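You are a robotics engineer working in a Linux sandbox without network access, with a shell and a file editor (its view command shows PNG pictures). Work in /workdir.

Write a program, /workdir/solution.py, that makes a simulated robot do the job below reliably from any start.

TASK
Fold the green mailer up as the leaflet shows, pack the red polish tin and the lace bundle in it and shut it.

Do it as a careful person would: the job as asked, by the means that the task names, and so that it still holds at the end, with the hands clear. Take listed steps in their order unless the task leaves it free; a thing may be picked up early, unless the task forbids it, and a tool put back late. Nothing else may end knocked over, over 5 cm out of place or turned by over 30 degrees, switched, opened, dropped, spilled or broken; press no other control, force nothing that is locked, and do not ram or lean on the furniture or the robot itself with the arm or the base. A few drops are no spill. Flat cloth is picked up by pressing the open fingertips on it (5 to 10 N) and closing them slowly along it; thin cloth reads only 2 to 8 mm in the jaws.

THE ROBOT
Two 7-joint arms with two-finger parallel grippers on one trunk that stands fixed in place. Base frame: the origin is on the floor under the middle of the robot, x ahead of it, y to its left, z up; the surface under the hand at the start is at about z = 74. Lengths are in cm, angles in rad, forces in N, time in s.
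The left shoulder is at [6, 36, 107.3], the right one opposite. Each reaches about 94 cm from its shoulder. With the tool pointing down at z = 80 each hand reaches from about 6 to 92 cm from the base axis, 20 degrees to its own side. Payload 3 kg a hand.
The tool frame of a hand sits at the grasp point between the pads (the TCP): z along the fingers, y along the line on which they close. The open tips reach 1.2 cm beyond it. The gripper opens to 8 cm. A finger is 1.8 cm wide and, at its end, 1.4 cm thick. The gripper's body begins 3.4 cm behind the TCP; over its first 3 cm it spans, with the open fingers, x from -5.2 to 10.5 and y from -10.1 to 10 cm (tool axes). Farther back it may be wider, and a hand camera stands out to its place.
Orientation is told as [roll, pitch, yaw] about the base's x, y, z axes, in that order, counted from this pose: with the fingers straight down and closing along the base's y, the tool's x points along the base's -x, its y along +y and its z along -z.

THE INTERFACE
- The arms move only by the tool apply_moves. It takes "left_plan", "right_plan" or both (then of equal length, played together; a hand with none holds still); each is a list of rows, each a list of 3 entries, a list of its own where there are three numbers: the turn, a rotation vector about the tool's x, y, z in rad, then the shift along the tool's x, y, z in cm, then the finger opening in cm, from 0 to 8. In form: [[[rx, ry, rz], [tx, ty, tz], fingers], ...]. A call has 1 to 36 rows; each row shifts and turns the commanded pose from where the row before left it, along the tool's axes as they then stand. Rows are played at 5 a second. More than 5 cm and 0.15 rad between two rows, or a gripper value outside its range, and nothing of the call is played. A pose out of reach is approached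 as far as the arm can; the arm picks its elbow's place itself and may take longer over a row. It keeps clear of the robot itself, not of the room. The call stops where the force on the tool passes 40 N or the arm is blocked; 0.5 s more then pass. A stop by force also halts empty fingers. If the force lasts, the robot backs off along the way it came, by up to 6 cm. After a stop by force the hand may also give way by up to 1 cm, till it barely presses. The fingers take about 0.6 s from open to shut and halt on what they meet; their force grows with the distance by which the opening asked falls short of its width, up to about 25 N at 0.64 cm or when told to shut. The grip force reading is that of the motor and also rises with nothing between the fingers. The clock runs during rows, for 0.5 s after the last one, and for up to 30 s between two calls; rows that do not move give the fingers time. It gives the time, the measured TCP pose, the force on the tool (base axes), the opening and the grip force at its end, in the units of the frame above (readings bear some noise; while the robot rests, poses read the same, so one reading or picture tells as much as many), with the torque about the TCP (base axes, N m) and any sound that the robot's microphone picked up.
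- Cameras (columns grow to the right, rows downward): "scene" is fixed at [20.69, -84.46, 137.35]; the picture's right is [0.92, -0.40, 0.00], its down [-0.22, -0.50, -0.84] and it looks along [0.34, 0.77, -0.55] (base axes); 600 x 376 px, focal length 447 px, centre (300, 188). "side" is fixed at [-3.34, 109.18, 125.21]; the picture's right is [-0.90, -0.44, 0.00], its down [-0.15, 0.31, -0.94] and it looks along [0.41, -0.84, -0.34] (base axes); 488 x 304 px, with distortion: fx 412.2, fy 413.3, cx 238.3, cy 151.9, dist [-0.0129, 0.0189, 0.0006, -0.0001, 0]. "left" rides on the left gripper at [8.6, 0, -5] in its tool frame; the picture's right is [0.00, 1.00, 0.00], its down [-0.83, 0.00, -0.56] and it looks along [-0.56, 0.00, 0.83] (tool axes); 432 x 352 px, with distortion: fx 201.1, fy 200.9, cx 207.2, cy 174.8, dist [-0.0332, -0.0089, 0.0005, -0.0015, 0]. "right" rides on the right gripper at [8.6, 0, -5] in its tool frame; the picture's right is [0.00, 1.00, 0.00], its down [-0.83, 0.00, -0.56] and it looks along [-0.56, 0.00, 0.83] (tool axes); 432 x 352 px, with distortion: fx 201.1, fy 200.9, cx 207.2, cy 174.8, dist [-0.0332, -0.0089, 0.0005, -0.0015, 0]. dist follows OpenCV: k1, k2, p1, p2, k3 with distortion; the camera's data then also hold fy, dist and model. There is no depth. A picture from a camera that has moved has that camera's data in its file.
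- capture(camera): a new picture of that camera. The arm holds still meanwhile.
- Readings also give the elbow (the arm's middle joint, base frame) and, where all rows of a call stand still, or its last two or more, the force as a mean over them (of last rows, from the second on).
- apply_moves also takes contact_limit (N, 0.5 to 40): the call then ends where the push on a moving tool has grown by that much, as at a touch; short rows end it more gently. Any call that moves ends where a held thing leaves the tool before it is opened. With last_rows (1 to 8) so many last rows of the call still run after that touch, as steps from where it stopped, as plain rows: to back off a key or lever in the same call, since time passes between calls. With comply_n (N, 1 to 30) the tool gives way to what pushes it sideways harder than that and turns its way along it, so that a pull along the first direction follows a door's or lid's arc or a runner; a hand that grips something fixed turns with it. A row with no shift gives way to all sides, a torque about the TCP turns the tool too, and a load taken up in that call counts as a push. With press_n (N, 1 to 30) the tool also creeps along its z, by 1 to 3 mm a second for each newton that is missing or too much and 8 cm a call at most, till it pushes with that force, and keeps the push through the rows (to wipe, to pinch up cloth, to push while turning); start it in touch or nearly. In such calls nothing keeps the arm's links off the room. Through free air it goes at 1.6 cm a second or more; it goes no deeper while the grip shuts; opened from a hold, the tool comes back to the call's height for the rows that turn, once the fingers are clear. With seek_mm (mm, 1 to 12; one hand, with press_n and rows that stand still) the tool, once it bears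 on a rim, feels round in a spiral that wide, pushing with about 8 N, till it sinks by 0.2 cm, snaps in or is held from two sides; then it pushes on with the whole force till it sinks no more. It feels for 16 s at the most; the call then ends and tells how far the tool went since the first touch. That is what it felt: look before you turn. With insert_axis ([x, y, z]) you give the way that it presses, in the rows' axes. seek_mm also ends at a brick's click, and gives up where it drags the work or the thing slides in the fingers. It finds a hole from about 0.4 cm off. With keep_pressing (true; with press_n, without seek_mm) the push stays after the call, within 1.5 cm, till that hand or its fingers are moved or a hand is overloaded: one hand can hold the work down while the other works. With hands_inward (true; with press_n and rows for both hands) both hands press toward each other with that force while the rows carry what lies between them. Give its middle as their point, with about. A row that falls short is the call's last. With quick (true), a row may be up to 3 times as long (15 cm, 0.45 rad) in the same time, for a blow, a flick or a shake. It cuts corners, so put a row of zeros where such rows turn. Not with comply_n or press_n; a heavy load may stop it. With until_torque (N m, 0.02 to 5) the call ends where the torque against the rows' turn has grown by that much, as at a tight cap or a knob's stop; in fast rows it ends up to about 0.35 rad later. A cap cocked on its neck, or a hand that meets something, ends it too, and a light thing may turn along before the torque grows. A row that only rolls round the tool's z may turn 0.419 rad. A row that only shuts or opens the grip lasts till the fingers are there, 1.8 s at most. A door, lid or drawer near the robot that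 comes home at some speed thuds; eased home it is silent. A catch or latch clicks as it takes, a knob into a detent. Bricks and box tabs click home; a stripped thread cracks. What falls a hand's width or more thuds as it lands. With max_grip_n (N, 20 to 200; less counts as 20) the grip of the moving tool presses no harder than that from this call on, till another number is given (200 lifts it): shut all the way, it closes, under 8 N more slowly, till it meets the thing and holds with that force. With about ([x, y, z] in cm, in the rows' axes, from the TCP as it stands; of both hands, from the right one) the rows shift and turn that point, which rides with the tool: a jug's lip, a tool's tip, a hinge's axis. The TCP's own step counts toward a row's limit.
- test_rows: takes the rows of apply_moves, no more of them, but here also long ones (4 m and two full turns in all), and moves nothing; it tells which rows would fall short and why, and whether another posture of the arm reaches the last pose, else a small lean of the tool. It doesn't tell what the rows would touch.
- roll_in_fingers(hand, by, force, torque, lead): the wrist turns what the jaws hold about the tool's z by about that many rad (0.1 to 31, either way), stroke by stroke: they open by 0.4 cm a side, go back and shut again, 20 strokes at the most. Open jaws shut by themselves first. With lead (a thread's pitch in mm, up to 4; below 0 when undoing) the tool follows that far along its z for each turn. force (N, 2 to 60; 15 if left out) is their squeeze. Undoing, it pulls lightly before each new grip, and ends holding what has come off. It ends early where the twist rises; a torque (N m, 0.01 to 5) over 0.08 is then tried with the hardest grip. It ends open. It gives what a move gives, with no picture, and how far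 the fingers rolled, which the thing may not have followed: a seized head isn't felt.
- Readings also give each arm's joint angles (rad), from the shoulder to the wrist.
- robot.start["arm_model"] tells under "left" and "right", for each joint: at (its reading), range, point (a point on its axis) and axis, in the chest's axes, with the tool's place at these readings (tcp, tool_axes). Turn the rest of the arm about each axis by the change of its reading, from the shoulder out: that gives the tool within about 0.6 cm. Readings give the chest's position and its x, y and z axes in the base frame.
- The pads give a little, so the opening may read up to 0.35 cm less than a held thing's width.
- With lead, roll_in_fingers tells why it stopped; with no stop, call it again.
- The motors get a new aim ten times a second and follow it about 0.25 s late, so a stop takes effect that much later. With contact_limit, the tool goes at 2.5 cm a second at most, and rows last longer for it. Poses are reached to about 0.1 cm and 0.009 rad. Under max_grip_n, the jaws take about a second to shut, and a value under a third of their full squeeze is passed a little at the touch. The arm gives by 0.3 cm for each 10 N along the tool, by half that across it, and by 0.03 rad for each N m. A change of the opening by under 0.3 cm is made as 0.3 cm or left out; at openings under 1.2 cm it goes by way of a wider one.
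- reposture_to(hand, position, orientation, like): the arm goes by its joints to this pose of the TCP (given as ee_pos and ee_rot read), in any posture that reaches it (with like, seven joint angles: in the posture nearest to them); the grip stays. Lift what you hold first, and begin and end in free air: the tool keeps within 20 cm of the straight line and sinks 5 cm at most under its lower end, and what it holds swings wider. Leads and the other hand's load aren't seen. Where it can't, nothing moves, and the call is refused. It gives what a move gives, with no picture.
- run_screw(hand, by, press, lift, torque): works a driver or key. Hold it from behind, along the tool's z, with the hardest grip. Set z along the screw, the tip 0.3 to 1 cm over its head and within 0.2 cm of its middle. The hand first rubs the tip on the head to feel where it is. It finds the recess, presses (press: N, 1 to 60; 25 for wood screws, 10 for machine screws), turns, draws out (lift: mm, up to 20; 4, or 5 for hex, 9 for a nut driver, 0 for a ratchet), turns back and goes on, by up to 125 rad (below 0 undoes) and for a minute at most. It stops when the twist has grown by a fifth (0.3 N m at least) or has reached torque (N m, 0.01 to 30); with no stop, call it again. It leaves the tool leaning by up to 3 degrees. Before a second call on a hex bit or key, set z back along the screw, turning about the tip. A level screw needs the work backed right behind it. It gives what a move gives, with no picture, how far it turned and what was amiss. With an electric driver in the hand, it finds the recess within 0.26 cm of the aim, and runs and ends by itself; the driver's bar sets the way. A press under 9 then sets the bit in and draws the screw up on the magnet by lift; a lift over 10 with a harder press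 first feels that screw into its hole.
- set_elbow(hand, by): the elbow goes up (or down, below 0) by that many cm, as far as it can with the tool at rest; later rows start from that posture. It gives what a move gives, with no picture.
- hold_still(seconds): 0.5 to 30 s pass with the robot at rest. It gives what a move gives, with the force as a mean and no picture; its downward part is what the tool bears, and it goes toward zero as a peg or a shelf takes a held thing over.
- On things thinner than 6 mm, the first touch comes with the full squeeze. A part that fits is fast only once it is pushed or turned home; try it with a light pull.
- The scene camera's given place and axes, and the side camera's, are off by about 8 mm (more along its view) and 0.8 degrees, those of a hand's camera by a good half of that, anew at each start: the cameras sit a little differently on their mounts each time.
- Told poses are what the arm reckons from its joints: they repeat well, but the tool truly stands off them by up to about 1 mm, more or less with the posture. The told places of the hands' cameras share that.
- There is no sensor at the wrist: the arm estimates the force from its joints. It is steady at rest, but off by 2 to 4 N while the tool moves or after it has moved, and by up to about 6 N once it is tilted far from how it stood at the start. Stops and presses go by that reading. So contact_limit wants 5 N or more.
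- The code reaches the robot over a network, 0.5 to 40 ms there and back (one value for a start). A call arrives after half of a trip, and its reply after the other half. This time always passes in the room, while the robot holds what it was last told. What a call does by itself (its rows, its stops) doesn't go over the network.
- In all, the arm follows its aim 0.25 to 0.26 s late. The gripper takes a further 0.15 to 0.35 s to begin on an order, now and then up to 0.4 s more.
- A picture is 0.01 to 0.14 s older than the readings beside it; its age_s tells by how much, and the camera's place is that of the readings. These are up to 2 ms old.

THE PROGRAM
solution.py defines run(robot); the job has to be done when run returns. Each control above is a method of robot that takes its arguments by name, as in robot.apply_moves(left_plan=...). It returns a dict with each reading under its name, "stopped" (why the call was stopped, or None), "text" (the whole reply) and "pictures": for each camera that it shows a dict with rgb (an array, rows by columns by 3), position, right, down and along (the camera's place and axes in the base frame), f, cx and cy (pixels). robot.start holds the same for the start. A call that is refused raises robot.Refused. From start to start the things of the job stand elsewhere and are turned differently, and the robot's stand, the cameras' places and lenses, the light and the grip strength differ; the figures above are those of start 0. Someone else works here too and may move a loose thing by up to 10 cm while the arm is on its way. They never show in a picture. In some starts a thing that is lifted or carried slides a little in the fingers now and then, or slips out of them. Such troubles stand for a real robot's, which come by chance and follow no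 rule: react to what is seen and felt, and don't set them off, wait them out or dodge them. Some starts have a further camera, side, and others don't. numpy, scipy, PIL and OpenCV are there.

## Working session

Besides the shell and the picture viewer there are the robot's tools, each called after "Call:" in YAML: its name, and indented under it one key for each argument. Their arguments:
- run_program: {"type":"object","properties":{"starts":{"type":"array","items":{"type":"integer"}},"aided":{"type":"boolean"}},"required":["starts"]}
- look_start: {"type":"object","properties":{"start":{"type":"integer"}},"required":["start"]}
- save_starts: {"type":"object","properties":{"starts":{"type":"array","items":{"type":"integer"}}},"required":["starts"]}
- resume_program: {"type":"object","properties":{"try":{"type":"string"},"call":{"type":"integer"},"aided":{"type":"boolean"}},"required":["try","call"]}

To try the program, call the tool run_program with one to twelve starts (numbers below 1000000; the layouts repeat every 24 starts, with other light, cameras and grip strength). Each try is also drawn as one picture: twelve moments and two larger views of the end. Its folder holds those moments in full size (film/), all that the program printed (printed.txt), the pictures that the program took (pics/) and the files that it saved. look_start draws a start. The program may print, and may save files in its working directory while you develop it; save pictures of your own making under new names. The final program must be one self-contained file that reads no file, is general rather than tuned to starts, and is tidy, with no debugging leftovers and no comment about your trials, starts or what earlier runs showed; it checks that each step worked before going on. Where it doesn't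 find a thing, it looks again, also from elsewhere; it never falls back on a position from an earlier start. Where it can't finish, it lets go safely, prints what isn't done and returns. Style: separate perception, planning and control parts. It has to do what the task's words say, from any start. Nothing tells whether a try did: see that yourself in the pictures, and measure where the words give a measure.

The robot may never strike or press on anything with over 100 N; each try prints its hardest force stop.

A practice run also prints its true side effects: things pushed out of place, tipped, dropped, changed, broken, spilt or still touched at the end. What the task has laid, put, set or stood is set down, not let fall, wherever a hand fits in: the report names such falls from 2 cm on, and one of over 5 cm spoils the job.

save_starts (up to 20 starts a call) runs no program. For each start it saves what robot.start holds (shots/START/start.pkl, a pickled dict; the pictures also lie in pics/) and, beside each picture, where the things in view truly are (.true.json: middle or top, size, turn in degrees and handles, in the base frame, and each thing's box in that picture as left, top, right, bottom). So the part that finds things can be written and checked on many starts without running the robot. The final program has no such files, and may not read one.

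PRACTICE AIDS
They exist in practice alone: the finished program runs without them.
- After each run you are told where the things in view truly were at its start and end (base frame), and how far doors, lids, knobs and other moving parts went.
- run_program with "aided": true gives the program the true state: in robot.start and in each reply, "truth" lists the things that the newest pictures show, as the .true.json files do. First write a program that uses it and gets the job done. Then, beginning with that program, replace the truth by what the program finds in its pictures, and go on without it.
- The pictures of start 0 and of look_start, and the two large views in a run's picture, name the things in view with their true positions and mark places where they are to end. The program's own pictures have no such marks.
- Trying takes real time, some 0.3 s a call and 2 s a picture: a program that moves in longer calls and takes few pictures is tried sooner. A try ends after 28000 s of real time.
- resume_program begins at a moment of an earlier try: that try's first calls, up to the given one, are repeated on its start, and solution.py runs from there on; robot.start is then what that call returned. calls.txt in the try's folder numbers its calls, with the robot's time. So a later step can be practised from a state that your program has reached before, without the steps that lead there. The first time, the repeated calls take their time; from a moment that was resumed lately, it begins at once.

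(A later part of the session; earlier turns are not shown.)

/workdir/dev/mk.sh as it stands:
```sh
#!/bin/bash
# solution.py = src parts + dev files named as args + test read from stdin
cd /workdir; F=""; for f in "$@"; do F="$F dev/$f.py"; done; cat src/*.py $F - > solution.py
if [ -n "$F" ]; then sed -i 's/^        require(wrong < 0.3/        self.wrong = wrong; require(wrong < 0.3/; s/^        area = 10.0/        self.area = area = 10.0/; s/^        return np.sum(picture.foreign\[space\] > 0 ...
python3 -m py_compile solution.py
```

```bash
cd /workdir && cat src/g_hands.py && sed -n 1,302p src/f_place.py
```

```text
# ============================================================================= control: hands

class Hands:
    """Moves the two hands through poses in the base frame."""

    STIFFNESS = 28.0    # N for each cm that a hand is sent into what it touches

    def __init__(self, robot):
        self.robot, self.state = robot, robot.start
        self.arm = {hand: Kinematics(robot.start, hand) for hand in OTHER}
        self.aim = {hand: self.measured(hand) for hand in OTHER}
        self.rest_force = {hand: np.zeros(3) for hand in OTHER}
        self.bearing = {hand: 0.0 for hand in OTHER}
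        self.clicked = False

    def measured(self, hand):
        rot = Rotation.from_euler("xyz", self.state[hand + "_ee_rot"]).as_matrix() @ TOOL_DOWN
        return Pose(self.state[hand + "_ee_pos"], rot, np.clip(self.opening(hand), 0.0, 8.0))

    def opening(self, hand):
        return self.state[hand + "_opening"]

    def joints(self, hand):
        return np.array(self.state[hand + "_joint angles"])

    def force(self, hand):
        return np.array(self.state[hand + "_ft_force"]) - self.rest_force[hand]

    def tare(self, hand):
        self.rest_force[hand] = np.array(self.state[hand + "_ft_force"])

    def row(self, hand, pose):
        here, self.aim[hand] = self.aim[hand], pose
        return [rotvec(here.rot.T @ pose.rot).tolist(), (here.rot.T @ (pose.p - here.p)).tolist(), pose.opening]

    def play(self, hand, path, step=3.0, turn=7.0, despite_loss=True, **options):
        """Plays a pose or a list of poses. Tells why it stopped early, if it did."""
        poses = dense(self.aim[hand], path if isinstance(path, list) else [path], step, turn)
        other, jolts = OTHER[hand], 0
        while poses:
            size = int(np.ceil(len(poses) / np.ceil(len(poses) / 36)))
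            rows = [self.row(hand, pose) for pose in poses[:size]]
            self.state = self.robot.apply_moves(**{hand + "_plan": rows}, **options)
            self.clicked |= "click" in self.state["text"]
            why = self.state["stopped"] or next((key for key in self.state if "out of reach" in key), None)
            if why:
                size = min(size, int(re.search(r"row (\d+)|$", why).group(1) or size))
                self.aim[hand] = self.measured(hand).opened(poses[size - 1].opening)
                if f"({other} hand)" in why:            # the work has slipped under the hand that holds it down
                    self.aim[other], jolts = self.measured(other).opened(self.aim[other].opening), jolts + 1
                    if jolts > 2 or not self.bearing[other]:
                        return why
                    self.press(other, 0.7 * self.bearing[other])
                elif not (despite_loss and "held thing left" in why):      # a panel may well spring off the pads
                    return why
                poses = poses[:size] + dense(self.aim[hand], poses[size - 1:], step, turn)
            poses = poses[size:]
        return None

    def move(self, hand, path, step=3.0, turn=7.0, **options):
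        """Like play, but a stop is a failure."""
        why = self.play(hand, path, step, turn, **options)
        require(not why, f"the {hand} hand was stopped: {why}")

    def set_fingers(self, hand, opening, **options):
        self.move(hand, [self.aim[hand].opened(opening)] * 4, **options)

    def pinch(self, hand, pose, what):
        """Shuts the fingers at this pose and checks that they hold card."""
        self.move(hand, [pose.opened(1.5)] * 3 + [pose] * 4, 1.0)
        self.check_hold(hand, what)

    def check_hold(self, hand, what):
        require(0.15 < self.opening(hand) < 1.25, f"the {hand} hand does not hold the {what}")

    def press(self, hand, newtons, travel=1.2):
        """Sends the hand down (or up) until it bears on the work with this force."""
        floor, self.bearing[hand] = self.aim[hand].p[2] - travel, newtons
        for _ in range(8):
            missing, room = newtons - self.force(hand)[2], self.aim[hand].p[2] - floor
            sink = min(room, np.clip(missing / self.STIFFNESS, -0.6, 0.6))
            if abs(missing) < 2.5 or room < 0.05 or self.play(hand, self.aim[hand].raised(-sink), 0.15):
                break

    def bear_down(self, hand, pose, newtons, until_click=False):
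        """Presses straight down from a pose, steering against the arm's sideways give unless the work resists that."""
        outward = toward(bearing(pose.p - self.arm[hand].shoulder))
        for _ in range(14):
            force, here, aim = self.force(hand), self.measured(hand), self.aim[hand]
            if force[2] > newtons - 2.0 or (until_click and self.clicked):
                break
            sink = min(0.18, (newtons - force[2]) / self.STIFFNESS + 0.03)
            relief = (force - np.clip(force, -5.0, 5.0)) / (2.0 * self.STIFFNESS)
            shift = (pose.p - here.p + relief) * (1, 1, 0) - (0, 0, sink) - 0.35 * sink * (force[2] > 3.0) * outward
            if self.play(hand, Pose(aim.p + shift, pose.rot @ here.rot.T @ aim.rot, aim.opening), 0.15):
                break

    def rise(self, hand):
        """Up until the whole hand is overhead, as far as the arm reaches."""
        self.bearing[hand] = 0.0
        for _ in range(3):
            if self.aim[hand].hull()[:, 2].min() > OVERHEAD - 0.3:
                break
            why = self.play(hand, self.arm[hand].way_up(self.aim[hand]), 4.5)
            if not why or self.aim[hand].hull()[:, 2].min() > TABLE + 20.0:
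                break
            self.play(hand, self.arm[hand].eased(self.aim[hand]))

    def park(self, hand):
        """Takes a hand up and out to its own side."""
        self.rise(hand)
        self.play(hand, self.arm[hand].parked(self.aim[hand]), 4.5)

    def fly(self, hand, path, further=None, afresh=False):
        """Goes overhead to over the start of a path, in a posture that suits it and, if possible, a further path.

        The arm keeps its posture if that will do, unless it is to take the best one afresh.
        """
        arm = self.arm[hand]
        if further and arm.posture_for(path + further)[0] > 0.0:
            path = path + further
        descent = arm.way_up(path[0])[::-1]
        self.rise(hand)
        way = [pose.over(OVERHEAD) for pose in dense(self.aim[hand], descent[:1], 8.0, 20.0)]
        direct, _ = arm.follow(self.joints(hand), way + dense(descent[0], descent + path, 8.0, 20.0))
        if direct < 0.45 or afresh:
            score, posture = arm.posture_for(path)
            require(max(score, direct) >= 0.0, f"the {hand} hand cannot reach its work")
            if score > (0.0 if afresh else direct + 0.1) or direct < 0.0:
                self.park(hand)
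                self.reposture(hand, arm.parked(path[0]), posture)
                way = []
        self.move(hand, way + descent, 4.5, 8.0)

    def reposture(self, hand, pose, posture):
        angles = Rotation.from_matrix(pose.rot @ TOOL_DOWN.T).as_euler("xyz")
        try:
            self.state = self.robot.reposture_to(hand=hand, position=pose.p.tolist(),
                                                 orientation=angles.tolist(), like=posture.tolist())
        except self.robot.Refused as refusal:
            raise Failure(f"the {hand} arm cannot change its posture: {refusal}") from None
        self.aim[hand] = self.measured(hand).opened(self.aim[hand].opening)


# =========================================================================== planning: places

def aimed(target, camera, tilt, distance):
    """A hand pose whose camera sees a point over the fingers; tilt makes it look more steeply down."""
    rot = lean(camera, -tilt) @ down(camera)
    return Pose(target - rot @ (CAMERA + distance * np.array([-sin(24), 0.0, cos(24)])), rot, 8.0)


def viewing(box, hand, ahead=0.0):
    """The pose from which a hand's camera usually overlooks the mailer."""
    camera = 180.0 - 65.0 * SIDE_OF[hand]
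    return Pose(box.world((ahead, 0.0, 0.0)) + 12.0 * toward(camera), down(camera), 8.0).over(OVERHEAD)


def ear_view(box, side):
    """From the side and well back, where an ear that is not folded in shows against the table."""
    return box.pose((3.0, 11.0 * side, 0.0), down(90 * side), 8.0).over(OVERHEAD)


def inside_view(box):
    return aimed(box.origin, box.heading + 180.0, 20.0, 38.0)


def overviews(hand):
    """Views over the table: first those that between the two hands show most of it."""
    return [aimed(np.array([x, y * SIDE_OF[hand], TABLE]), 180.0, 28.0, distance)
            for x, y, distance in ((48, 22, 50), (63, 20, 50), (45, 44, 42), (50, 0, 42), (62, 40, 42))]


def calibration_views(box, hand):
    """Views of the flat blank from several sides and distances."""
    views = (-10, 22, 42), (25, 15, 23), (55, 0, 34), (80, 10, 23), (115, 15, 38), (150, 25, 25), (-20, 10, 24)
    return [aimed(box.world((5.0, 0.0, 0.0)), 180.0 - turn * SIDE_OF[hand], tilt, distance)
            for turn, tilt, distance in views]


def approach(grip, opening=4.0):
    """The way along the fingers to astride a panel."""
    return [grip.opened(opening).backed(5.0), grip.opened(opening)]


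def stroke_work(box):
    """The paths (hand, poses) of a stage of the job, for a mailer at this place."""
    back, handle = BackFold(box), HandleFold(box, -1)
    return [(LEFT, [back.start] + back.stroke), (RIGHT, [handle.start, handle.grip]), (LEFT, [handle.holder])]


def front_work(box):
    front, grip = FrontFold(box), HandleFold(box, -1).grip
    return [(RIGHT, [grip] + front.retreat(front.tilt(grip, front.TILT))), (LEFT, front.path())]


def back_work(box):
    back = BackFold(box)
    return [(LEFT, back.path(18)), (RIGHT, [back.holder]),
            (RIGHT, approach(front_grip(box, RIGHT, 55)) + [front_grip(box, RIGHT)]), (LEFT, [FrontFold(box).at(60)])]


def side_work(box, side):
    hand, holder = HAND_ON[side], HAND_ON[-side]
    return [(hand, ear_sweep(box, side, True)[0]), (hand, SideFold(box, side).path()),
            (hand, back_ear_hook(box, side)[0]), (hand, ear_sweep(box, side, False)[0]),
            (hand, [ear_view(box, side)]), (holder, [front_grip(box, holder)]), (LEFT, approach(front_grip(box, LEFT)))]


def packing_work(box):
    grips = {(name, side): grasp(name, box.shifted(-9.0, 26.0 * side, 180), 0, OFFSET[name])
             for name, side in ((LACE, -1), (TIN, 1))}
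    return [(HAND_ON[side], packing_way(box, name, side, grip, OFFSET[name])) for (name, side), grip in grips.items()
            ] + [(LEFT, [inside_view(box)]), (RIGHT, approach(side_grip(box, RIGHT)))]


def closing_work(box):
    return [(LEFT, sum(lid_tuck(box), [])),
            (LEFT, approach(flap_grip(box, 0, 0)) + [flap_grip(box, 0, deg) for deg in (55, 110)])
            ] + [(hand, path) for hand, side in SIDE_OF.items()
                 for path in (approach(side_grip(box, hand)), sum(wing_fold(box, side), []))]


# holds on the flat blank: hand, side and the heading of the hand's camera. The stages begin with the first.
HOLDS = list(itertools.product((RIGHT, LEFT), (-1, 1), (180, 0)))

# stage: its work, the place that suits the arms best, and the angles that the mailer has by then
STANDING = {FRONT: 90, BACK: 90, BACK_EAR[1]: -30, BACK_EAR[-1]: -30}
HALF_DONE = {**STANDING, OUTER[1]: 90, RIDGE[1]: 90, INNER[1]: 90, FRONT_EAR[1]: 90, BACK_EAR[1]: 90}
OPEN_BOX = {**HALF_DONE, OUTER[-1]: 90, RIDGE[-1]: 90, INNER[-1]: 90, FRONT_EAR[-1]: 90, BACK_EAR[-1]: 90}
STAGES = {
    "stroke": (stroke_work, Frame(45, 7, 32), {}),
    "front": (front_work, Frame(45, 7, 32), {}),
    "back": (back_work, Frame(45, 7, 32), {}),
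    1: (lambda box: side_work(box, 1), Frame(53, 8, 2), STANDING),
    -1: (lambda box: side_work(box, -1), Frame(53, 8, 2), HALF_DONE),
    "packing": (packing_work, Frame(53, 8, 2), OPEN_BOX),
    "closing": (closing_work, Frame(53, 8, 2), OPEN_BOX)}


def footprint(box, angles, count=3):
    """So many points along each edge of the mailer's panels."""
    corners = [faces[1] for faces in panel_faces(angles).values()]
    return box.world(np.vstack([c + i / count * (np.roll(c, 1, 0) - c) for c in corners for i in range(count)]))


def surroundings(box):
    """Points of the table around the folded box, where a hand has no room to pick a thing up."""
    return box.world([(x, y, 0.0) for x in range(-12, 21, 4) for y in range(-20, 21, 4)])


def crowds(box, point):
    return np.linalg.norm(surroundings(box) - point, axis=1).min() < 3.0


def grasp(name, place, turn, offset, tilt=0.0):
    """The open fingers astride a loose thing, offset along it toward the camera and leaning away from that."""
    return place.pose(offset * toward(turn) + (0.0, 0.0, 0.55 + sin(tilt)), lean(turn, -tilt) @ down(turn),
                      8.0 if name == TIN else 6.0)


def parking_way(spot, grip):
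    """Toward the robot first, which is away from the leaflet."""
    x, y, _ = spot - grip.p
    shifts = (0, 0, CARRIED), (min(x + 5.0, 0.0), 0, CARRIED), (x, y, CARRIED), (x, y, 0)
    return [grip.shifted(shift) for shift in shifts]


def packing_way(box, name, side, grip, offset):
    """Low round the lid's wing, over the rim from the front, and down into one half of the box.

    The hand's body has to stay over the rim and off the lid; so the lace bundle goes in aslant, held near its end.
    It clears the rim even if its free end droops.
    """
    slot = box.shifted(-1.2, 3.4 * side, 180) if name == TIN else box.shifted(0.3, 2.8 * side, 180 - 36 * side)
    put = grasp(name, slot, 0.0, offset).raised(1.65)
    x, y, z = box.local(grip.raised(CARRIED).p)
    if abs(y) > 14.0:
        low = [Pose(box.world((x, np.sign(y) * max(abs(y), 26.0), z)), grip.rot, 0.0)] * int(x > -9.0) + [
            Pose(box.world((-9.0, np.sign(y) * 26.0, z)), put.rot, 0.0)]
    else:
        low = [Pose(box.world((min(x, -19.0), y, z)), put.rot, 0.0)]
    return [grip.raised(CARRIED)] + low + [
        low[-1].raised(11.5 - CARRIED), put.raised(9.5).shifted(box.rot @ (-4.0, 0.0, 0.0)), put.raised(5.6), put]


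class Planner:
    """Chooses where on the table the work is done, so that the arms reach it and keep off the leaflet."""

    GOOD = 0.25     # ease of the arms at which the search ends

    def __init__(self, arms, site):
        self.arms, self.site = arms, site

    def ease(self, work, needed=0.0):
        """The worst ease of the arms over some work, less near the leaflet; below 0 where it cannot be done."""
        paths = [self.arms[hand].way_up(path[0])[::-1] + path for hand, path in work]
        hulls = [pose.hull() for path in paths for pose in dense(path[0], path, 5.0, 20.0)]
        worst = 0.125 * (self.site.leaflet_gap(np.vstack(hulls)) - 1.0)
        for hand, path in work:
            if worst < needed:
                break
            worst = min(worst, self.arms[hand].posture_for(path)[0])
        return worst

    def place(self, stage, here, shunned=()):
        """Where to do a stage: here if that will do, or else near the place that suits the arms. Not by some points."""
        work, best_place, angles = STAGES[stage]
        grid = itertools.product(range(-15, 16, 3), range(-18, 31, 3), range(-50, 21, 5))
        places = [Frame(*best_place.origin[:2] + (x, y), best_place.heading + turn) for x, y, turn in grid]
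        places.sort(key=lambda p: p.distance(best_place, 25.0) + 1.5 * max(0.0, 12.0 - self.site.inset(p.origin)))
        best = (0.0, None)
        for count, place in enumerate([here] * (here.distance(best_place, 25.0) < 12.0) + places):
            if best[0] > self.GOOD * (1.0 - count / len(places)):
                break
            if (self.site.inset(place.origin) > 7.0 and self.site.leaflet_gap(footprint(place, angles)) > 3.0
                    and not any(crowds(place, point) for point in shunned)):
                ease = self.ease(work(place), best[0])
                for off in (1.0, -1.0):             # the mailer never gets there exactly
                    if ease > best[0]:
                        ease = min(ease, 4.0 * self.ease(work(place.shifted(0.7 * off, -0.7 * off, 1.5 * off))))
                if ease > best[0]:
                    best = (ease, place)
        require(best[1], "there is no room on the table for the work")
        return best[1]

    def routes(self, box, goal, angles):
        """The ways, as frames, by which the mailer gets to a goal without brushing the leaflet."""
        needed = min(2.8, *(self.site.leaflet_gap(footprint(end, angles)) for end in (box, goal))) - 0.3
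        pivots = [goal.origin + (x, y, 0) for x, y in ((0, 0), (0, 8), (8, 0), (0, 16), (8, 10), (8, -10), (16, 0))]
        turns = [[Frame(x, y, box.heading), Frame(x, y, goal.heading)] for x, y, _ in pivots]
        for stops in [[]] + [[start.blend(end, 0.5)] for start, end in turns[:2]] + turns:
            legs = zip([box] + stops, stops + [goal])
            frames = [a.blend(b, share) for a, b in legs
                      for share in np.linspace(0.0, 1.0, 2 + int(a.distance(b, 25.0) / 4.0))[1:]]
            if all(self.site.leaflet_gap(footprint(frame, angles)) > needed and self.site.inset(frame.origin) > 4.0
                   for frame in frames[::-1]):
                yield frames

    def route(self, box, goal, angles):
        frames = next(self.routes(box, goal, angles), None)
        require(frames, "the mailer cannot be brought past the leaflet")
        return frames

    def handles(self, box, holds, shunned=()):
        """The ways (a hold, and the heading of the other hand's camera) to take the flat blank, with their merit."""
        ways = []
        for hold in holds:
            hand, options = hold[0], []
            for way in (hold + (-90,), hold + (90,)):
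                fold = HandleFold(box, *way[1:])
                room = min(self.arms[hand].room_for(fold.holder, fold.start),
                           self.arms[OTHER[hand]].room_for(fold.start, fold.holder))
                if room > 6.0 and self.site.inset(fold.start.p) > -3.0:
                    work = [(hand, [fold.start, fold.grip]), (OTHER[hand], [fold.holder])]
                    ease = min(self.ease(work), (room - 5.0) / 25.0, self.GOOD)
                    options.append((ease * (1.0 if way[3] < 0 else 0.7) - 0.12 * shunned.count(way), way))
            ways += sorted(options)[-1:]
        return sorted(ways, reverse=True)

    def haul(self, box, ways, goal, angles, needed):
        """One of some ways to take the blank, and a route along which that hand gets it to a goal; or None."""
        for merit, way in ways:
            hand, fold = way[0], HandleFold(box, *way[1:])
            if merit > needed and self.ease([(hand, [box.carried(fold.grip, goal)])], needed) > needed:
                for route in itertools.islice(self.routes(box, goal, angles), 6):
                    drag = [fold.start, fold.grip] + [box.carried(fold.grip, frame) for frame in route]
                    if self.ease([(hand, drag)], needed) > needed:
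                        return way, route
        return None

    def next_haul(self, box, goal, angles, shunned):
        """To the goal by the usual hold; else to where that is possible; else as far round as can be."""
        turn = wrap(goal.heading - box.heading)
        stops = [Frame(*goal.origin[:2] + spot, goal.heading - np.sign(turn) * short)
                 for spot in itertools.product((0, 6, -5, 12), (0, 8, -8, 16))
                 for short in (*range(-15, int(abs(turn)), 15), abs(turn))]
        stops.sort(key=lambda stop: stop.distance(goal, 35.0))

        def hauls(ways):
            for needed in (0.15, 0.02):
                yield self.haul(box, [way for way in ways if way[1][:3] == HOLDS[0]], goal, angles, needed)
            for needed, stop in itertools.product((0.15, 0.05), stops):
                if self.haul(stop, self.handles(stop, HOLDS[:1]), goal, angles, needed):
                    yield self.haul(box, ways, stop, angles, needed)
            for needed, stop in itertools.product((0.15, 0.02), stops):
                if stop.distance(box) > 4.0:
                    yield self.haul(box, ways, stop, angles, needed)

        for failed in [shunned] + [()] * bool(shunned):
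            for haul in filter(None, hauls(self.handles(box, HOLDS, failed))):
                return haul
        raise Failure("neither hand can take the blank")

    def busy_points(self, route, places, angles, way=None):
        """Points low over the table that the mailer and the hands pass, along a route and until the box is packed."""
        points, box = [footprint(frame, angles) for frame in route], route[-1]
        if way:
            points += [HandleFold(frame, *way[1:]).grip.hull() for frame in route]
            points += [HandleFold(route[0], *way[1:]).start.hull()]
        for stage, place in places.items():
            angles = {**angles, **STAGES[stage][2]}
            points += [footprint(frame, angles) for frame in self.route(box, place, angles)]
            points += [pose.hull() for _, path in STAGES[stage][0](place) for pose in path]
            box = place
        points = np.vstack(points + [surroundings(box)])
        return points[points[:, 2] < TABLE + 4.5, :2]

    def transfer(self, name, place, way, packing, obstacles=np.zeros((0, 3))):
        """How easily a loose thing can be taken along a way, by which hand and with which grasp."""
        hands = [hand for hand in OTHER if SIDE_OF[hand] * place.origin[1] > -12.0]
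        hands.sort(key=lambda hand: -SIDE_OF[hand] * place.origin[1])
        turns = (0, 180) if name == LACE else (0, 45, -45, 90, -90, 180)
        best = (0.0, None, None)
        for tilt, hand, turn in itertools.product((0,) if packing else (0, 22), hands, turns):
            style = (turn, OFFSET[name] * packing, tilt)
            grip = grasp(name, place, *style)
            if grip.touches(obstacles):
                continue
            ease = self.ease([(hand, [grip.raised(9.0), grip] + way(hand, grip))], best[0])
            if ease > best[0]:
                best = (ease, hand, style)
            if ease > self.GOOD:
                break
        return best

    def parking(self, name, place, busy, box, obstacles):
        """The nearest place for a loose thing that is clear of some points, and from which it can be packed."""
        spots = np.array(list(itertools.product(range(28, 75, 3), range(-57, 61, 3), (TABLE,))))
        spots = [spot for spot in spots[np.argsort(np.linalg.norm(spots - place.origin, axis=1))]
                 if self.site.inset(spot) > 8.0 and self.site.leaflet_gap(spot[None]) > 13.0
                 and np.linalg.norm(busy - spot[:2], axis=1).min() > RADIUS[name] + 5.0
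                 and all(np.linalg.norm((spot - arm.shoulder)[:2]) > 30.0 for arm in self.arms.values())]
        best = (0.0, None)
        for spot in spots[:12] + spots[12:60:4]:
            ease = self.transfer(name, Frame(*spot[:2], place.heading), lambda hand, grip: packing_way(
                box, name, SIDE_OF[hand], grip, OFFSET[name]), True)[0]
            if ease > best[0]:
                ease = min(ease, self.transfer(
                    name, place, lambda hand, grip: parking_way(spot, grip), False, obstacles)[0])
                best = max(best, (ease, spot), key=lambda option: option[0])
            if best[0] > self.GOOD:
                break
        require(best[0] > 0.0, f"there is no free place for the {name}")
        return best[1]
```

```bash
cd /workdir && ls runs | tail -15; cat runs/103_start1000*/printed.txt; sed -n 50,80p runs/103_start1000*/calls.txt; cat dev/tr.py
```

```text
102_start131
102_start132
102_start133
103_start1000
103_start1001
103_start1002
103_start1003
103_start1004
103_start1005
103_start1006
103_start1007
103_start1008
103_start1009
103_start1010
103_start1011
Trying to break the back crease: the lace bundle could not be gripped.
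Trying to break the back crease: the lace bundle could not be gripped.
Trying to break the back crease: the lace bundle could not be gripped.
Trying to break the back crease: the lace bundle could not be gripped.
Trying to break the back crease: the lace bundle could not be gripped.
Not done: break the back crease, raise the front wall, raise the back wall, fold the left ears in, lock the left wall, fold the right ears in, lock the right wall, pack the lace bundle, pack the tin, fold the tuck flap, fold the left wing, fold the right wing, shut the lid, press the lid home
50 84.5 s apply_moves
51 87.3 s apply_moves
52 87.3 s capture
53 87.3 s capture
54 91.6 s apply_moves
55 93.1 s apply_moves
56 97.9 s reposture_to
57 100.2 s apply_moves
58 100.9 s apply_moves
59 100.9 s capture
60 102.3 s apply_moves
61 102.3 s capture
62 104.2 s apply_moves
63 104.2 s capture
64 105.7 s apply_moves
65 107.1 s apply_moves
66 107.8 s apply_moves
67 110.3 s apply_moves
68 111.0 s apply_moves
69 111.0 s capture
70 112.9 s apply_moves
71 114.9 s apply_moves
72 115.6 s apply_moves
73 115.6 s capture
74 118.9 s apply_moves
75 119.6 s apply_moves
76 119.7 s capture
77 120.6 s apply_moves
78 124.3 s apply_moves
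79 125.4 s apply_moves
80 125.4 s capture


# ---- dev only
import builtins, traceback, pickle, base64, time
np.set_printoptions(precision=2, suppress=True, linewidth=170)
_log=open('log.txt','w')
def print(*a): builtins.print(*a,file=_log,flush=True)
def _ab(k): return ''.join(w[0] for w in k.split()) if ' ' in k else k
_PIV={'front wall':(-5.65,0),'back wall':(5.65,0),'left outer wall':(0,9.83),'right outer wall':(0,-9.83)}
USE_TRUTH=False; STATE=None; STOP=None; TRIES=None; QUIET=False
class Proxy:
    def __init__(s,robot,n=0): s.r=robot; s.n=n; s.start=robot.start; s.Refused=robot.Refused; s.T={}; s.fresh={}; s.rec=[]; s.take(robot.start); s.peak=0
    def take(s,rep):
        s.fresh={t['name'].replace('green mailer ',''):t for t in rep.get('truth') or []}; s.T.update(s.fresh); s.t=rep.get('time_s') or getattr(s,'__dict__').get('t',0)
    def __getattr__(s,name):
        f=getattr(s.r,name)
        def g(**k):
            s.n+=1; rep=f(**k); s.take(rep)
            if name=='capture': return rep
            detail(rep,k)
            if rep.get('stopped'): print('   !',s.n,rep['stopped'][:110])
            for key in rep:
                if 'out of reach' in key: print('   !',s.n,key[:60])
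            if 'heard' in rep['text']: print('   ~',s.n,re.search('heard[^\n]*',rep['text']).group(0)[:60])
            s.peak=max(s.peak,*[np.linalg.norm(rep[h+'_ft_force']) for h in OTHER])
            return rep
        return g
    def box(s,T):
        m=T.get('green mailer')
        if not m: return None
        M=Frame(*m['centre'][:2],wrap(m['yaw']+90)); A=[(0,0)]+[p for k,p in _PIV.items() if k in T]; B=[m['centre'][:2]]+[T[k]['pivot'][:2] for k in _PIV if k in T]
        if len(A)>2 and m['tilt']<2:
            A=np.array(A);B=np.array(B); x=A-A.mean(0); c=B-B.mean(0)
            th=np.degrees(np.arctan2((x[:,0]*c[:,1]-x[:,1]*c[:,0]).sum(),(x*c).sum())); th=M.heading+np.clip(wrap(th-M.heading),-.5,.5)
            M=Frame(*(B.mean(0)-yaw(th)[:2,:2]@A.mean(0)),th)
        return M
def _angles(T): return {k:t['now'] for k,t in T.items() if 'now' in t and k in PANELS}
def _fs(f): return '(%.1f,%.1f,%.0f)'%(*f.origin[:2],f.heading) if f else '?'
P=None; JOB=None; _last={}; _det=open('detail.txt','w'); _dl={}
def detail(rep,k):
    import sys
    f=sys._getframe(2); names=[]
    while f:
        if f.f_code.co_name not in('play','move','act','achieve','run','<lambda>','g'): names.append('%s:%d'%(f.f_code.co_name,f.f_lineno) if not names else f.f_code.co_name)
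        if len(names)>1: break
        f=f.f_back
    a=_angles(P.fresh); ch=' '.join('%s=%.0f'%(_ab(n),v) for n,v in a.items() if abs(v-_dl.get(n,0))>1.2); _dl.update({n:v for n,v in a.items() if abs(v-_dl.get(n,0))>1.2})
    B=JOB.box or Frame(0,0,0); m=P.fresh.get('green mailer'); M=P.box(P.fresh); out=[]
    for h in OTHER:
        if rep[h+'_ee_pos'][2]<100:
            p=np.array(rep[h+'_ee_pos']); out.append('%s%s(%.1f,%.1f,%.1f)F%s/%.2f'%(h[0].upper(),'*'*(h+'_plan' in k),*B.local(p),(B.rot.T@(rep[h+'_ft_force']-JOB.hands.rest_force[h])).round().astype(int),rep[h+'_opening']))
    builtins.print(P.n,'/'.join(names),*out,ch,'box%.1f,%.1f,%.0f'%(*B.local(M.origin)[:2],wrap(M.heading-B.heading)) if M else '',('tilt%d'%m['tilt']) if m and m['tilt']>1 else '',rep.get('stopped') or '',file=_det,flush=True)
def note(tag='',all=False):
    """true angles that changed since the last note"""
    a=_angles(P.fresh); H=JOB.hands; m=P.fresh.get('green mailer')
    ch=' '.join('%s=%.0f'%(_ab(k),v) for k,v in a.items() if abs(v-(0 if all else _last.get(k,0)))>2.5); _last.update({k:v for k,v in a.items() if abs(v-_last.get(k,0))>2.5})
    print(' ',P.n,tag,'|',ch,'|',_fs(P.box(P.fresh)),('tilt%d'%m['tilt']) if m and m['tilt']>1 else '',*['%s%s/%.2f'%(h[0].upper(),(JOB.box.rot.T@H.force(h)).round().astype(int),H.opening(h)) for h in OTHER if H.aim[h].p[2]<100 and JOB.box])
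_Eyes=Eyes
class Eyes(_Eyes):
    def shoot(s,hand,o):
        p=super().shoot(hand,o); p.tag=(P.n,hand,JOB.hands.opening(hand)); p.truth=P.fresh; return p
    def snap(s): return dict(box=s.box and (*s.box.origin[:2],s.box.heading),angles=dict(s.angles),moved=set(s.moved),cams={h:(c.mount,c.wood) for h,c in s.cameras.items()},site=s.site and (s.site.low,s.site.high,(*s.site.leaflet.origin[:2],s.site.leaflet.heading)))
    def record(s,kind,pictures,**k):
        T={}
        for p in pictures: T.update(p.truth)
        P.rec.append(dict(kind=kind,pics=[p.tag for p in pictures],T=T,**s.snap(),**k)); pickle.dump(P.rec,open('rec.pkl','wb')); return T
    def calibrate(s,pictures):
        T=s.record('cal',pictures); ok=super().calibrate(pictures); M=P.box(T)
        if M: print('  cal',ok,len(pictures),M.local(s.box.origin)[:2],'%.1f'%wrap(s.box.heading-M.heading))
        return ok
    def track(s,pictures,doubtful=()):
        T=s.record('track',pictures,doubtful=doubtful); M=P.box(T); a=_angles(T); fail=None
        try: super().track(pictures,doubtful)
        except Failure as e: fail=e
        if M:
            P.fresh=T; e=M.local(s.box.origin)
            note('see %.2f,%.2f,%.1f w%.2f '%(e[0],e[1],wrap(s.box.heading-M.heading),s.wrong)+' '.join('%s%+.0f'%(_ab(k),s.angles[k]-v) for k,v in a.items() if abs(s.angles[k]-v)>(5 if 'top' not in k and 'inner' not in k else 14)))
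        else: print(' ',P.n,'see w%.2f'%s.wrong,_fs(s.box),' '.join('%s=%.0f'%(_ab(k),v) for k,v in s.angles.items() if abs(v-_last.get(k,0))>4)); _last.update({k:v for k,v in s.angles.items() if abs(v-_last.get(k,0))>4})
        if USE_TRUTH and M: s.box=M; s.angles.update(a)
        elif fail: raise fail
    def came_along(s,*a):
        r=super().came_along(*a); print('  along',P.n,a[0],r,'%.2f'%s.share); return r
    def contents(s,p):
        r=super().contents(p); print('  contents',r,'%.0f'%s.area); return r
    def find(s,name,pictures,floor=0.0,remember=True):
        T=s.record('find',pictures,name=name,floor=floor); f=super().find(name,pictures,floor,remember); t=T.get('red polish tin' if name==TIN else name)
        if t:
            F=Frame(*t['centre'][:2],t['yaw'])
            if not f or not remember or f.distance(F,0)>.3: print(' ',P.n,name[:4],_fs(F),'z%.1f'%(t['centre'][2]-74),'err',f and '%s %.0f'%((f.origin-F.origin)[:2],wrap(2*(f.heading-F.heading))/2*(name==LACE)))
        else: print(' ',P.n,name[:4],f and _fs(f))
        return f
_Hands=Hands
class Hands(_Hands):
    def play(s,hand,path,*a,**k):
        a0=s.aim[hand]; why=super().play(hand,path,*a,**k)
        if why and 'reach' in why:
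            goal=path[-1] if isinstance(path,list) else path; here=s.aim[hand]; o=s.aim[OTHER[hand]]
            print('     at',here.p,'z',here.rot[:,2],'x',here.rot[:,0],'goal',goal.p,'q',s.joints(hand),'other',o.p,str(s.state[why])[:200])
            try:
                r=P.r.test_rows(**{hand+'_plan':[[rotvec(here.rot.T@goal.rot).tolist(),(here.rot.T@(goal.p-here.p)).tolist(),goal.opening]]}); P.n+=1; print('     T',r['text'][:330].replace('\n',' '))
            except Exception as e: print('     T',repr(e)[:200])
        return why
_Job=Job
class Halt(BaseException): pass
def _plain(j):
    H=j.hands
    return dict(n=P.n,eyes=j.eyes.snap(),things={k:(*f.origin[:2],f.heading) for k,f in j.eyes.things.items()},places={k:(*f.origin[:2],f.heading) for k,f in j.places.items()},
      attrs={k:v for k,v in vars(j).items() if k not in('hands','eyes','planner','places','trail')},aim={h:(a.p,a.rot,a.opening) for h,a in H.aim.items()},rest=dict(H.rest_force),model=P.start['arm_model'])
class Job(_Job):
    def achieve(s,goal,action,done,*more):
        if STATE and not getattr(P,'going',0):
            if goal!=STATE['goal']: return True
            P.going=1
        if goal==STOP: raise Halt
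        def act():
            pickle.dump(dict(_plain(s),goal=goal),open('state_%d.pkl'%P.n,'wb')); print('==',P.n,goal,'t%.0f'%P.t,'peak%.0f'%P.peak); P.peak=0; action()
        ok=super().achieve(goal,act,done,*more)
        if goal=='find the things' and ok: print('  site',s.eyes.site.low,s.eyes.site.high,_fs(s.eyes.site.leaflet),*[_fs(p) for p in s.places.values()])
        return ok
def restore(j,S):
    E=j.eyes; e=S['eyes']; E.box=Frame(*e['box']); E.angles=e['angles']; E.moved=e['moved']; E.site=Site(*e['site'][:2],Frame(*e['site'][2]))
    for h,(m,w) in e['cams'].items(): E.cameras[h].mount,E.cameras[h].wood=m,w
    E.things={k:Frame(*v) for k,v in S['things'].items()}; j.places={k:Frame(*v) for k,v in S['places'].items()}; vars(j).update(S['attrs'])
    j.hands.aim={h:Pose(*v) for h,v in S['aim'].items()}; j.hands.rest_force=S['rest']; j.planner=Planner(j.hands.arm,E.site)
def run(robot):
    global P,JOB
    P=Proxy(robot,STATE['n'] if STATE else 0)
    if STATE: P.start=dict(P.start,arm_model=STATE['model'])
    JOB=Job(P)
    if TRIES: JOB.TRIES=TRIES
    if STATE: restore(JOB,STATE)
    try: (globals().get('experiment') or (lambda j: j.run()))(JOB)
    except Halt: print('halt',P.n)
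    except Exception: print(traceback.format_exc()[-900:])
    print('end',P.n,'t%.0f'%P.t,'peak%.0f'%P.peak)
```

```bash
cd /workdir && dev/mk.sh tr <<< 'TRIES=1; STOP="raise the front wall"' && cat src/c_zeyes.py
```

```text
# ================================================================================= perception

def grown(mask, pixels):
    """A mask dilated by some pixels, or eroded if that is below 0."""
    kernel = np.ones((2 * abs(pixels) + 1,) * 2, np.uint8)
    return (cv2.dilate if pixels > 0 else cv2.erode)(mask.astype(np.uint8), kernel) > 0


def blobs(mask, least):
    """The connected parts of a mask that have at least so many pixels, largest first."""
    _, labels, stats, _ = cv2.connectedComponentsWithStats(mask.astype(np.uint8), connectivity=4)
    sizes = stats[:, cv2.CC_STAT_AREA]
    return [labels == i for i in np.argsort(-sizes) if i and sizes[i] >= least]


class Camera:
    """What is learnt about a hand's camera: how it sits on its mount, and how it renders the table's wood."""

    def __init__(self):
        self.mount, self.wood = np.zeros(6), None


class Picture:
    """A picture without distortion, its colours measured against the wood."""

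    def __init__(self, data, camera, opening):
        self.camera, self.told = camera, (np.c_[data["right"], data["down"], data["along"]], data["position"])
        self.lens = np.array([[data["f"], 0, data["cx"]], [0, data.get("fy", data["f"]), data["cy"]], [0, 0, 1]])
        rgb = cv2.undistort(data["rgb"].astype(np.float32), self.lens, np.array(data.get("dist", np.zeros(5))))
        red, green, blue = np.moveaxis(np.log(cv2.GaussianBlur(rgb, (0, 0), 0.6) + 4.0), 2, 0)
        tones = np.stack([red - green, green - blue, green], axis=-1)
        if camera.wood is None:
            camera.wood = np.median(tones[(abs(red - green - 0.25) < 0.2) & (abs(green - blue - 0.45) < 0.2)], axis=0)
        self.redness, self.yellowness, self.light = np.moveaxis(tones - camera.wood, 2, 0)
        self.free = ~self.fingers(opening) & grown(rgb.sum(axis=2) > 0, -2)
        self.wood = (abs(self.redness) < 0.12) & (abs(self.yellowness) < 0.13) & (self.light > -1.0) & self.free
        self.green = (self.redness < -0.36) & (self.yellowness > -0.24) & self.free
        # above 0 on what is bluer than the wood and redder than the mailer, as the loose things are
        self.foreign = np.minimum(np.maximum(self.redness, 0.0) - self.yellowness - 0.12, self.redness + 0.36)

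    def fingers(self, opening):
        """The part of the picture that the hand's own fingers and body may hide."""
        axes, position = self.told
        tool = axes @ CAMERA_AXES.T
        finger = np.array([(x, opening / 2.0 + y, z) for x in (-1.1, 1.1)
                           for y, z in ((-0.15, 1.3), (1.6, 1.3), (-0.15, -1.4), (3.4, -1.6))]
                          + [(x, y, -3.4) for x in (-1.3, 1.3) for y in (3.5, 9.5)])
        body = np.array([(x, y, -3.2) for x in (-2.6, 2.6) for y in (-10.0, 10.0)])
        parts = [finger, finger * (1, -1, 1)]
        parts = [np.vstack(parts)] if opening < 1.5 else parts
        return np.any([self.covered(position + (part - CAMERA) @ tool.T) for part in parts + [body]], axis=0)

    def place(self):
        """The camera's axes and position."""
        (axes, position), mount = self.told, self.camera.mount
        return axes @ Rotation.from_rotvec(mount[:3]).as_matrix(), position + axes @ mount[3:]

    def rays(self, pixels):
        rays = np.c_[pixels, np.ones(len(pixels))] @ np.linalg.inv(self.lens).T
        return rays / np.linalg.norm(rays, axis=1)[:, None]

    def on_table(self, mask, height=0.0):
        """The points at a height over the table that the pixels of a mask show."""
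        axes, position = self.place()
        rays = self.rays(np.argwhere(mask)[:, ::-1]) @ axes.T
        rays = rays[rays[:, 2] < -0.2]
        return position + rays * (TABLE + height - position[2]) / rays[:, 2:]

    def pixels(self, points):
        axes, position = self.place()
        seen = (points - position) @ axes @ self.lens.T
        return np.clip(seen[..., :2] / np.maximum(seen[..., 2:], 0.1), -9e3, 9e3).astype(np.float32)

    def covered(self, points):
        """The mask of the convex hull of some points."""
        hull = cv2.convexHull(self.pixels(points).astype(np.int32))
        return cv2.fillConvexPoly(np.zeros(self.light.shape, np.uint8), hull, 1) > 0

    def from_above(self, mask, points):
        """A mask, read at points of the table."""
        return cv2.remap(mask.astype(np.uint8), self.pixels(points), None, cv2.INTER_NEAREST) > 0


class Sight:
    """What a picture shows of a thing: rays to its outline, to pixels on it and to pixels beside it.

    The outline runs where level passes zero between the masks on and beside.
    """

    def __init__(self, picture, level, on, beside, spacing):
        self.picture, outline = picture, []
        between = grown(grown(on, -1), 3) & grown(grown(beside, -1), 4)
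        for step in ((0, 1), (1, 0)):
            ahead = np.roll(level, (-step[0], -step[1]), (0, 1))
            crossing = between & (level * ahead < 0)
            share = level[crossing] / (level - ahead)[crossing]
            outline.append((np.argwhere(crossing) + share[:, None] * step)[:, ::-1])
        outline = np.vstack(outline)
        parts = [outline[::len(outline) // 500 + 1]] + [
            spacing * np.argwhere(grown(mask, -1)[::spacing, ::spacing])[:, ::-1] for mask in (on, beside)]
        self.rays, self.counts = picture.rays(np.vstack(parts)), [len(part) for part in parts]
        self.least = np.repeat([-np.inf, 0.0, -np.inf], self.counts)
        self.most = np.repeat([np.inf, np.inf, 0.0], self.counts)

    def misfit(self, plates):
        """By how many cm each ray misses what it should meet.

        A plate is a pair of convex faces, of which the one toward the camera is seen.
        """
        axes, position = self.picture.place()
        plates = (plates - position) @ axes
        upper = np.sum((plates[:, 0, 0] - plates[:, 1, 0]) * plates[:, 0, 0], axis=1) < 0.0
        corners = np.where(upper[:, None, None], plates[:, 0], plates[:, 1])
        ahead = np.roll(corners, 1, axis=1)
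        planes = np.cross(corners, ahead)
        planes *= (np.linalg.norm(corners + ahead, axis=2) / 2.0 / np.linalg.norm(planes, axis=2))[..., None]
        planes *= -np.sign(np.einsum("pci,pi->p", planes, corners.mean(axis=1)))[:, None, None]
        outside = (planes @ self.rays.T).max(axis=1).min(axis=0)
        return np.clip(outside, self.least, self.most)


def with_corners(polygon, count=8):
    """The same polygon with so many corners, the added ones along its first edge."""
    polygon = np.asarray(polygon, float)
    return np.vstack([np.linspace(polygon[0], polygon[1], count - len(polygon) + 2), polygon[2:]])


def mailer_plates(box, angles):
    return box.world([[with_corners(face) for face in faces] for faces in panel_faces(angles).values()])


def stacked(outline, layers):
    """Plates for a thing that is made of level layers (height, scale in x, scale in y) of one outline."""
    return np.array([[[(x * long, y * wide, z) for x, y in outline]] * 2 for z, long, wide in layers])


SHAPES = {
    TIN: stacked([polar((0, 0), 2.72, deg) for deg in range(0, 360, 20)], [(z, 1, 1) for z in (0.9, 1.4, 1.95)]),
    LACE: stacked([(5.1, 0.75), (3.0, 1.2), (-3.0, 1.2), (-5.1, 0.75), (-5.1, -0.75), (-3.0, -1.2), (3.0, -1.2),
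                   (5.1, -0.75)], [(0.2, 0.96, 0.8), (0.6, 1, 1), (1.1, 1, 1), (1.6, 0.9, 0.75)])}


def cost(misfit, scale):
    return float(np.mean(np.log1p((misfit / scale) ** 2)))


def settle(misfit, prior, spread, scales, start=None):
    """The values near a prior that make a misfit small. Rays that miss by more than a scale count less and less."""
    values, spread = np.array(prior if start is None else start, float), np.array(spread, float)
    for scale in scales:
        now = misfit(values)
        slopes = np.array([misfit(values + 0.01 * step) - now for step in np.diag(spread)]) / 0.01
        weighted = slopes / (8.0 * (scale ** 2 + now ** 2))     # neighbouring rays err alike
        values -= spread * np.linalg.solve(weighted @ slopes.T + np.eye(len(values)),
                                           weighted @ now + (values - prior) / spread)
    return values


class Eyes:
    """Keeps track of the table, the mailer with all its angles and the loose things, by the hands' cameras."""

    COARSE, FINE = (2.0, 2.0, 1.0, 1.0, 0.5), (0.4, 0.3, 0.2, 0.15, 0.1, 0.1, 0.08)

    def __init__(self, robot):
        self.robot, self.cameras = robot, {hand: Camera() for hand in OTHER}
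        self.site, self.box, self.things = None, None, {}
        self.angles, self.moved = {name: 0.0 for name in PANELS if name != "base"}, set()

    def shoot(self, hand, opening):
        return Picture(self.robot.capture(camera=hand)["pictures"][hand], self.cameras[hand], opening)

    # ------------------------------------------------------------------------------------- the site

    def find_site(self, pictures):
        """The table ends where, seen from above, the wood gives out."""
        xs, ys = np.arange(0.0, 130.0, 0.5), np.arange(-90.0, 90.0, 0.5)
        grid = np.stack(np.broadcast_arrays(xs[:, None], ys, TABLE), axis=-1)
        top = np.any([picture.from_above(picture.wood | picture.green, grid) for picture in pictures], axis=0)

        def ends(along, share):
            run = along[blobs(share[None] > 0.35, 1)[0][0]]
            return run[0], run[-1]

        require(top.mean() > 0.1, "the table is not in sight")
        near, far = ends(xs, top[:, abs(ys - 15.0) < 25.0].mean(axis=1))
        right, left = ends(ys, top[abs(xs - near - 15.0) < 12.0].mean(axis=0))
        self.site = Site((near, right), (far, left), self.find_leaflet(pictures))

    def find_leaflet(self, pictures):
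        """Its face is the largest bright patch that stands on the wood."""
        sights, centres = [], []
        for picture in pictures:
            bright = (picture.light > 0.25) & (picture.yellowness < -0.17) & picture.free
            face = grown(grown(bright, 3), -3)
            for blob in blobs(face, 2500)[:1]:
                near = grown(blob, 40)
                sights.append(Sight(picture, -0.15 - picture.yellowness, blob & bright, picture.wood & near, 7))
                centres.append(picture.on_table(blob, 8.0))
        require(sights, "the leaflet is not in sight")
        x, y, _ = np.median(np.vstack(centres), axis=0)
        face = np.array([[Site.leaflet_corners(Frame(0, 0, 0))[:4] - (0, 0, TABLE)] * 2])
        starts = itertools.product(x + np.arange(-16, 9, 4), y + np.arange(-16, 17, 4), range(-30, 31, 10))
        return self.best_place(lambda place: place.world(face), sights, starts)[1]

    def best_place(self, plates, sights, starts):
        """The misfit and the place of a rigid shape that suit some sights best."""
        def misfit(values):
            shape = plates(Frame(*values))
            return np.concatenate([sight.misfit(shape) for sight in sights])

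        starts = sorted(starts, key=lambda values: cost(misfit(values), 2.0))[:8]
        fits = [settle(misfit, values, (8, 8, 30), self.COARSE + self.FINE[:3]) for values in starts]
        best = min(fits, key=lambda values: cost(misfit(values), 0.3))
        return misfit(best), Frame(*best[:2], wrap(best[2]))

    # ----------------------------------------------------------------------------------- the mailer

    def off_leaflet(self, picture):
        return ~grown(picture.covered(Site.leaflet_corners(self.site.leaflet)), 3)

    def mailer_sight(self, picture):
        around = sum(blobs(~picture.green, 2500), np.zeros_like(picture.wood))      # not what shows through its slots
        return Sight(picture, -0.26 - picture.redness, picture.green & self.off_leaflet(picture),
                     picture.wood & around, 9)

    def find_mailer(self, pictures):
        sights = [self.mailer_sight(picture) for picture in pictures]
        green = np.vstack([picture.on_table(picture.green & self.off_leaflet(picture), 2.0) for picture in pictures])
        require(len(green) > 500, "the mailer is not in sight")
        shape = mailer_plates(Frame(0, 0, 0), self.angles) - (0, 0, TABLE)
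        middle, centre = np.median(green, axis=0), shape.mean(axis=(0, 1, 2))
        starts = [(*(middle + (x, y, 0) - yaw(heading) @ centre)[:2], heading)
                  for x in (-6, -2, 2, 6) for y in (-6, -2, 2, 6) for heading in range(-180, 180, 15)]
        self.box = self.best_place(lambda place: place.world(shape), sights, starts)[1]

    def calibrate(self, pictures):
        """Learns how the cameras sit from views of the flat blank. Tells whether they all agree."""
        sights, cameras = [self.mailer_sight(picture) for picture in pictures], list(self.cameras.values())

        def misfits(values):
            self.box, cameras[0].mount, cameras[1].mount = Frame(*values[:3]), values[3:9], values[9:]
            plates = mailer_plates(self.box, self.angles)
            return [sight.misfit(plates) for sight in sights]

        prior = np.r_[self.box.origin[:2], self.box.heading, np.zeros(12)]
        spread = np.r_[3.0, 3.0, 5.0, np.tile([0.01, 0.01, 0.01, 0.5, 0.5, 0.8], 2)]
        values = settle(lambda values: np.concatenate(misfits(values)), prior, spread, self.COARSE[2:] + self.FINE)
        return all(np.mean(abs(misfit) > 0.4) < 0.1 for misfit in misfits(values))

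    def expect(self, angles):
        """Notes what some creases have been folded to."""
        self.angles.update(angles)
        self.moved.update(angles)

    def track(self, pictures, doubtful=()):
        """Measures the mailer's place and angles. Doubtful creases may stand at any angle."""
        sights, names = [self.mailer_sight(picture) for picture in pictures], list(self.angles)

        def misfit(values):
            plates = mailer_plates(Frame(*values[:3]), dict(zip(names, values[3:])))
            return np.concatenate([sight.misfit(plates) for sight in sights])

        def fitted():
            prior = np.array([*self.box.origin[:2], self.box.heading, *self.angles.values()])
            spread = np.array([3.0, 3.0, 8.0] + [6.0 if name in {*self.moved, *doubtful} else 1.5 for name in names])
            values = settle(misfit, prior, spread, self.COARSE[1:] + self.FINE[:2])
            for index in 2 * [3 + names.index(name) for name in doubtful]:
                trials = [np.r_[values[:index], deg, values[index + 1:]] for deg in range(-30, 131, 8)]
                best = min(trials, key=lambda trial: cost(misfit(trial), 0.3))
                if cost(misfit(best), 0.3) < 0.85 * cost(misfit(values), 0.3) - 0.01:
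                    prior[index] = best[index]
                    values = settle(misfit, prior, spread, self.FINE[:3], best)
            values = settle(misfit, prior, spread, self.FINE, values)
            return np.sum(abs(misfit(values)) > 0.5) / (1 + sum(sum(s.counts[:2]) for s in sights)), values

        wrong, values = fitted()
        if wrong > 0.12:
            self.find_mailer(pictures)
            wrong, values = min((wrong, values), fitted(), key=lambda fit: fit[0])
        self.box, self.angles, self.moved = Frame(*values[:3]), dict(zip(names, values[3:])), set()
        require(wrong < 0.3, "the mailer does not look as it should")

    # ----------------------------------------------------------------------------- the loose things

    def find(self, name, pictures, floor=0.0, remember=True):
        """Where a loose thing lies, if some picture shows it; floor is the height of its underside."""
        fits = [fit for picture in pictures for fit in self.candidates(name, picture, floor)]
        overlap, place = max(fits, key=lambda fit: fit[0], default=(0.0, None))
        if overlap < 0.6:
            return None
        heading = self.things[name].heading if name in self.things else 180.0
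        place = Frame(*place.origin[:2], heading + (name == LACE) * wrap(2.0 * (place.heading - heading)) / 2.0)
        if remember:
            self.things[name] = place
        return place

    def came_along(self, name, picture, grip, pose):
        """Whether a loose thing that a hand took at a grip is still at its fingers, now that it has this pose."""
        points = self.things[name].world(SHAPES[name].reshape(-1, 3))
        space = picture.covered(pose.p + (points - grip.p) @ grip.rot @ pose.rot.T) & picture.free
        space[:int(picture.pixels(pose.p)[1])] = False          # a wall may hide the part nearer than the fingers
        return np.sum(picture.foreign[space] > 0) > 0.5 * space.sum()

    def contents(self, picture):
        """From a picture into the open box: how many things' worth of its floor is covered, and on which side."""
        floor, rim = (picture.covered(self.box.world([(x, y, z) for x in (-5.0, 5.0) for y in (-8.4, 8.4)]))
                      for z in (1.5, RIM))
        covered = grown(grown(floor & rim & picture.free & ~picture.green, -1), 1)
        area = 10.0 * 16.8 * covered.sum() / floor.sum()
        count = int(area > 10.0) + int(area > 32.0)
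        return count, int(np.sign(self.box.local(picture.on_table(covered, 1.5))[:, 1].mean())) if count else 0

    def candidates(self, name, picture, floor):
        """Patches that are bluer than wood and have the thing's colours: how well it covers them, and where."""
        level, shape = picture.foreign, SHAPES[name] + (0.0, 0.0, floor)
        patches = (level > 0) & picture.free & self.off_leaflet(picture)
        for blob in blobs(grown(grown(grown(patches, 1), -2), 1), 60):
            points, red = picture.on_table(blob, floor + 1.2), np.mean(picture.redness[blob] > 0.15) > 0.18
            banded = np.ptp(np.percentile(picture.light[blob], (12, 88))) > 0.5 and picture.redness[blob].mean() > -0.14
            if len(points) > 30 and 2.5 < np.ptp(points, axis=0).max() < 16.0 and (name == TIN or banded and not red):
                middle, size = points.mean(axis=0), int(np.sqrt(blob.sum()))
                heading = bearing(np.linalg.svd(points - middle, full_matrices=False)[2][0])
                sight = Sight(picture, level, blob, (picture.wood | picture.green) & grown(blob, size), size // 12 + 1)
                place = self.best_place(lambda place: place.world(shape), [sight], [(*middle[:2], heading)])[1]
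                model = picture.covered(place.world(shape.reshape(-1, 3)))
                bare_tin = name == TIN and not red      # its underside is known by the shape alone
                if self.site.inset(place.origin) > 0.0:
                    yield (model & blob).sum() / (model | blob).sum() - 0.25 * bare_tin, place
```

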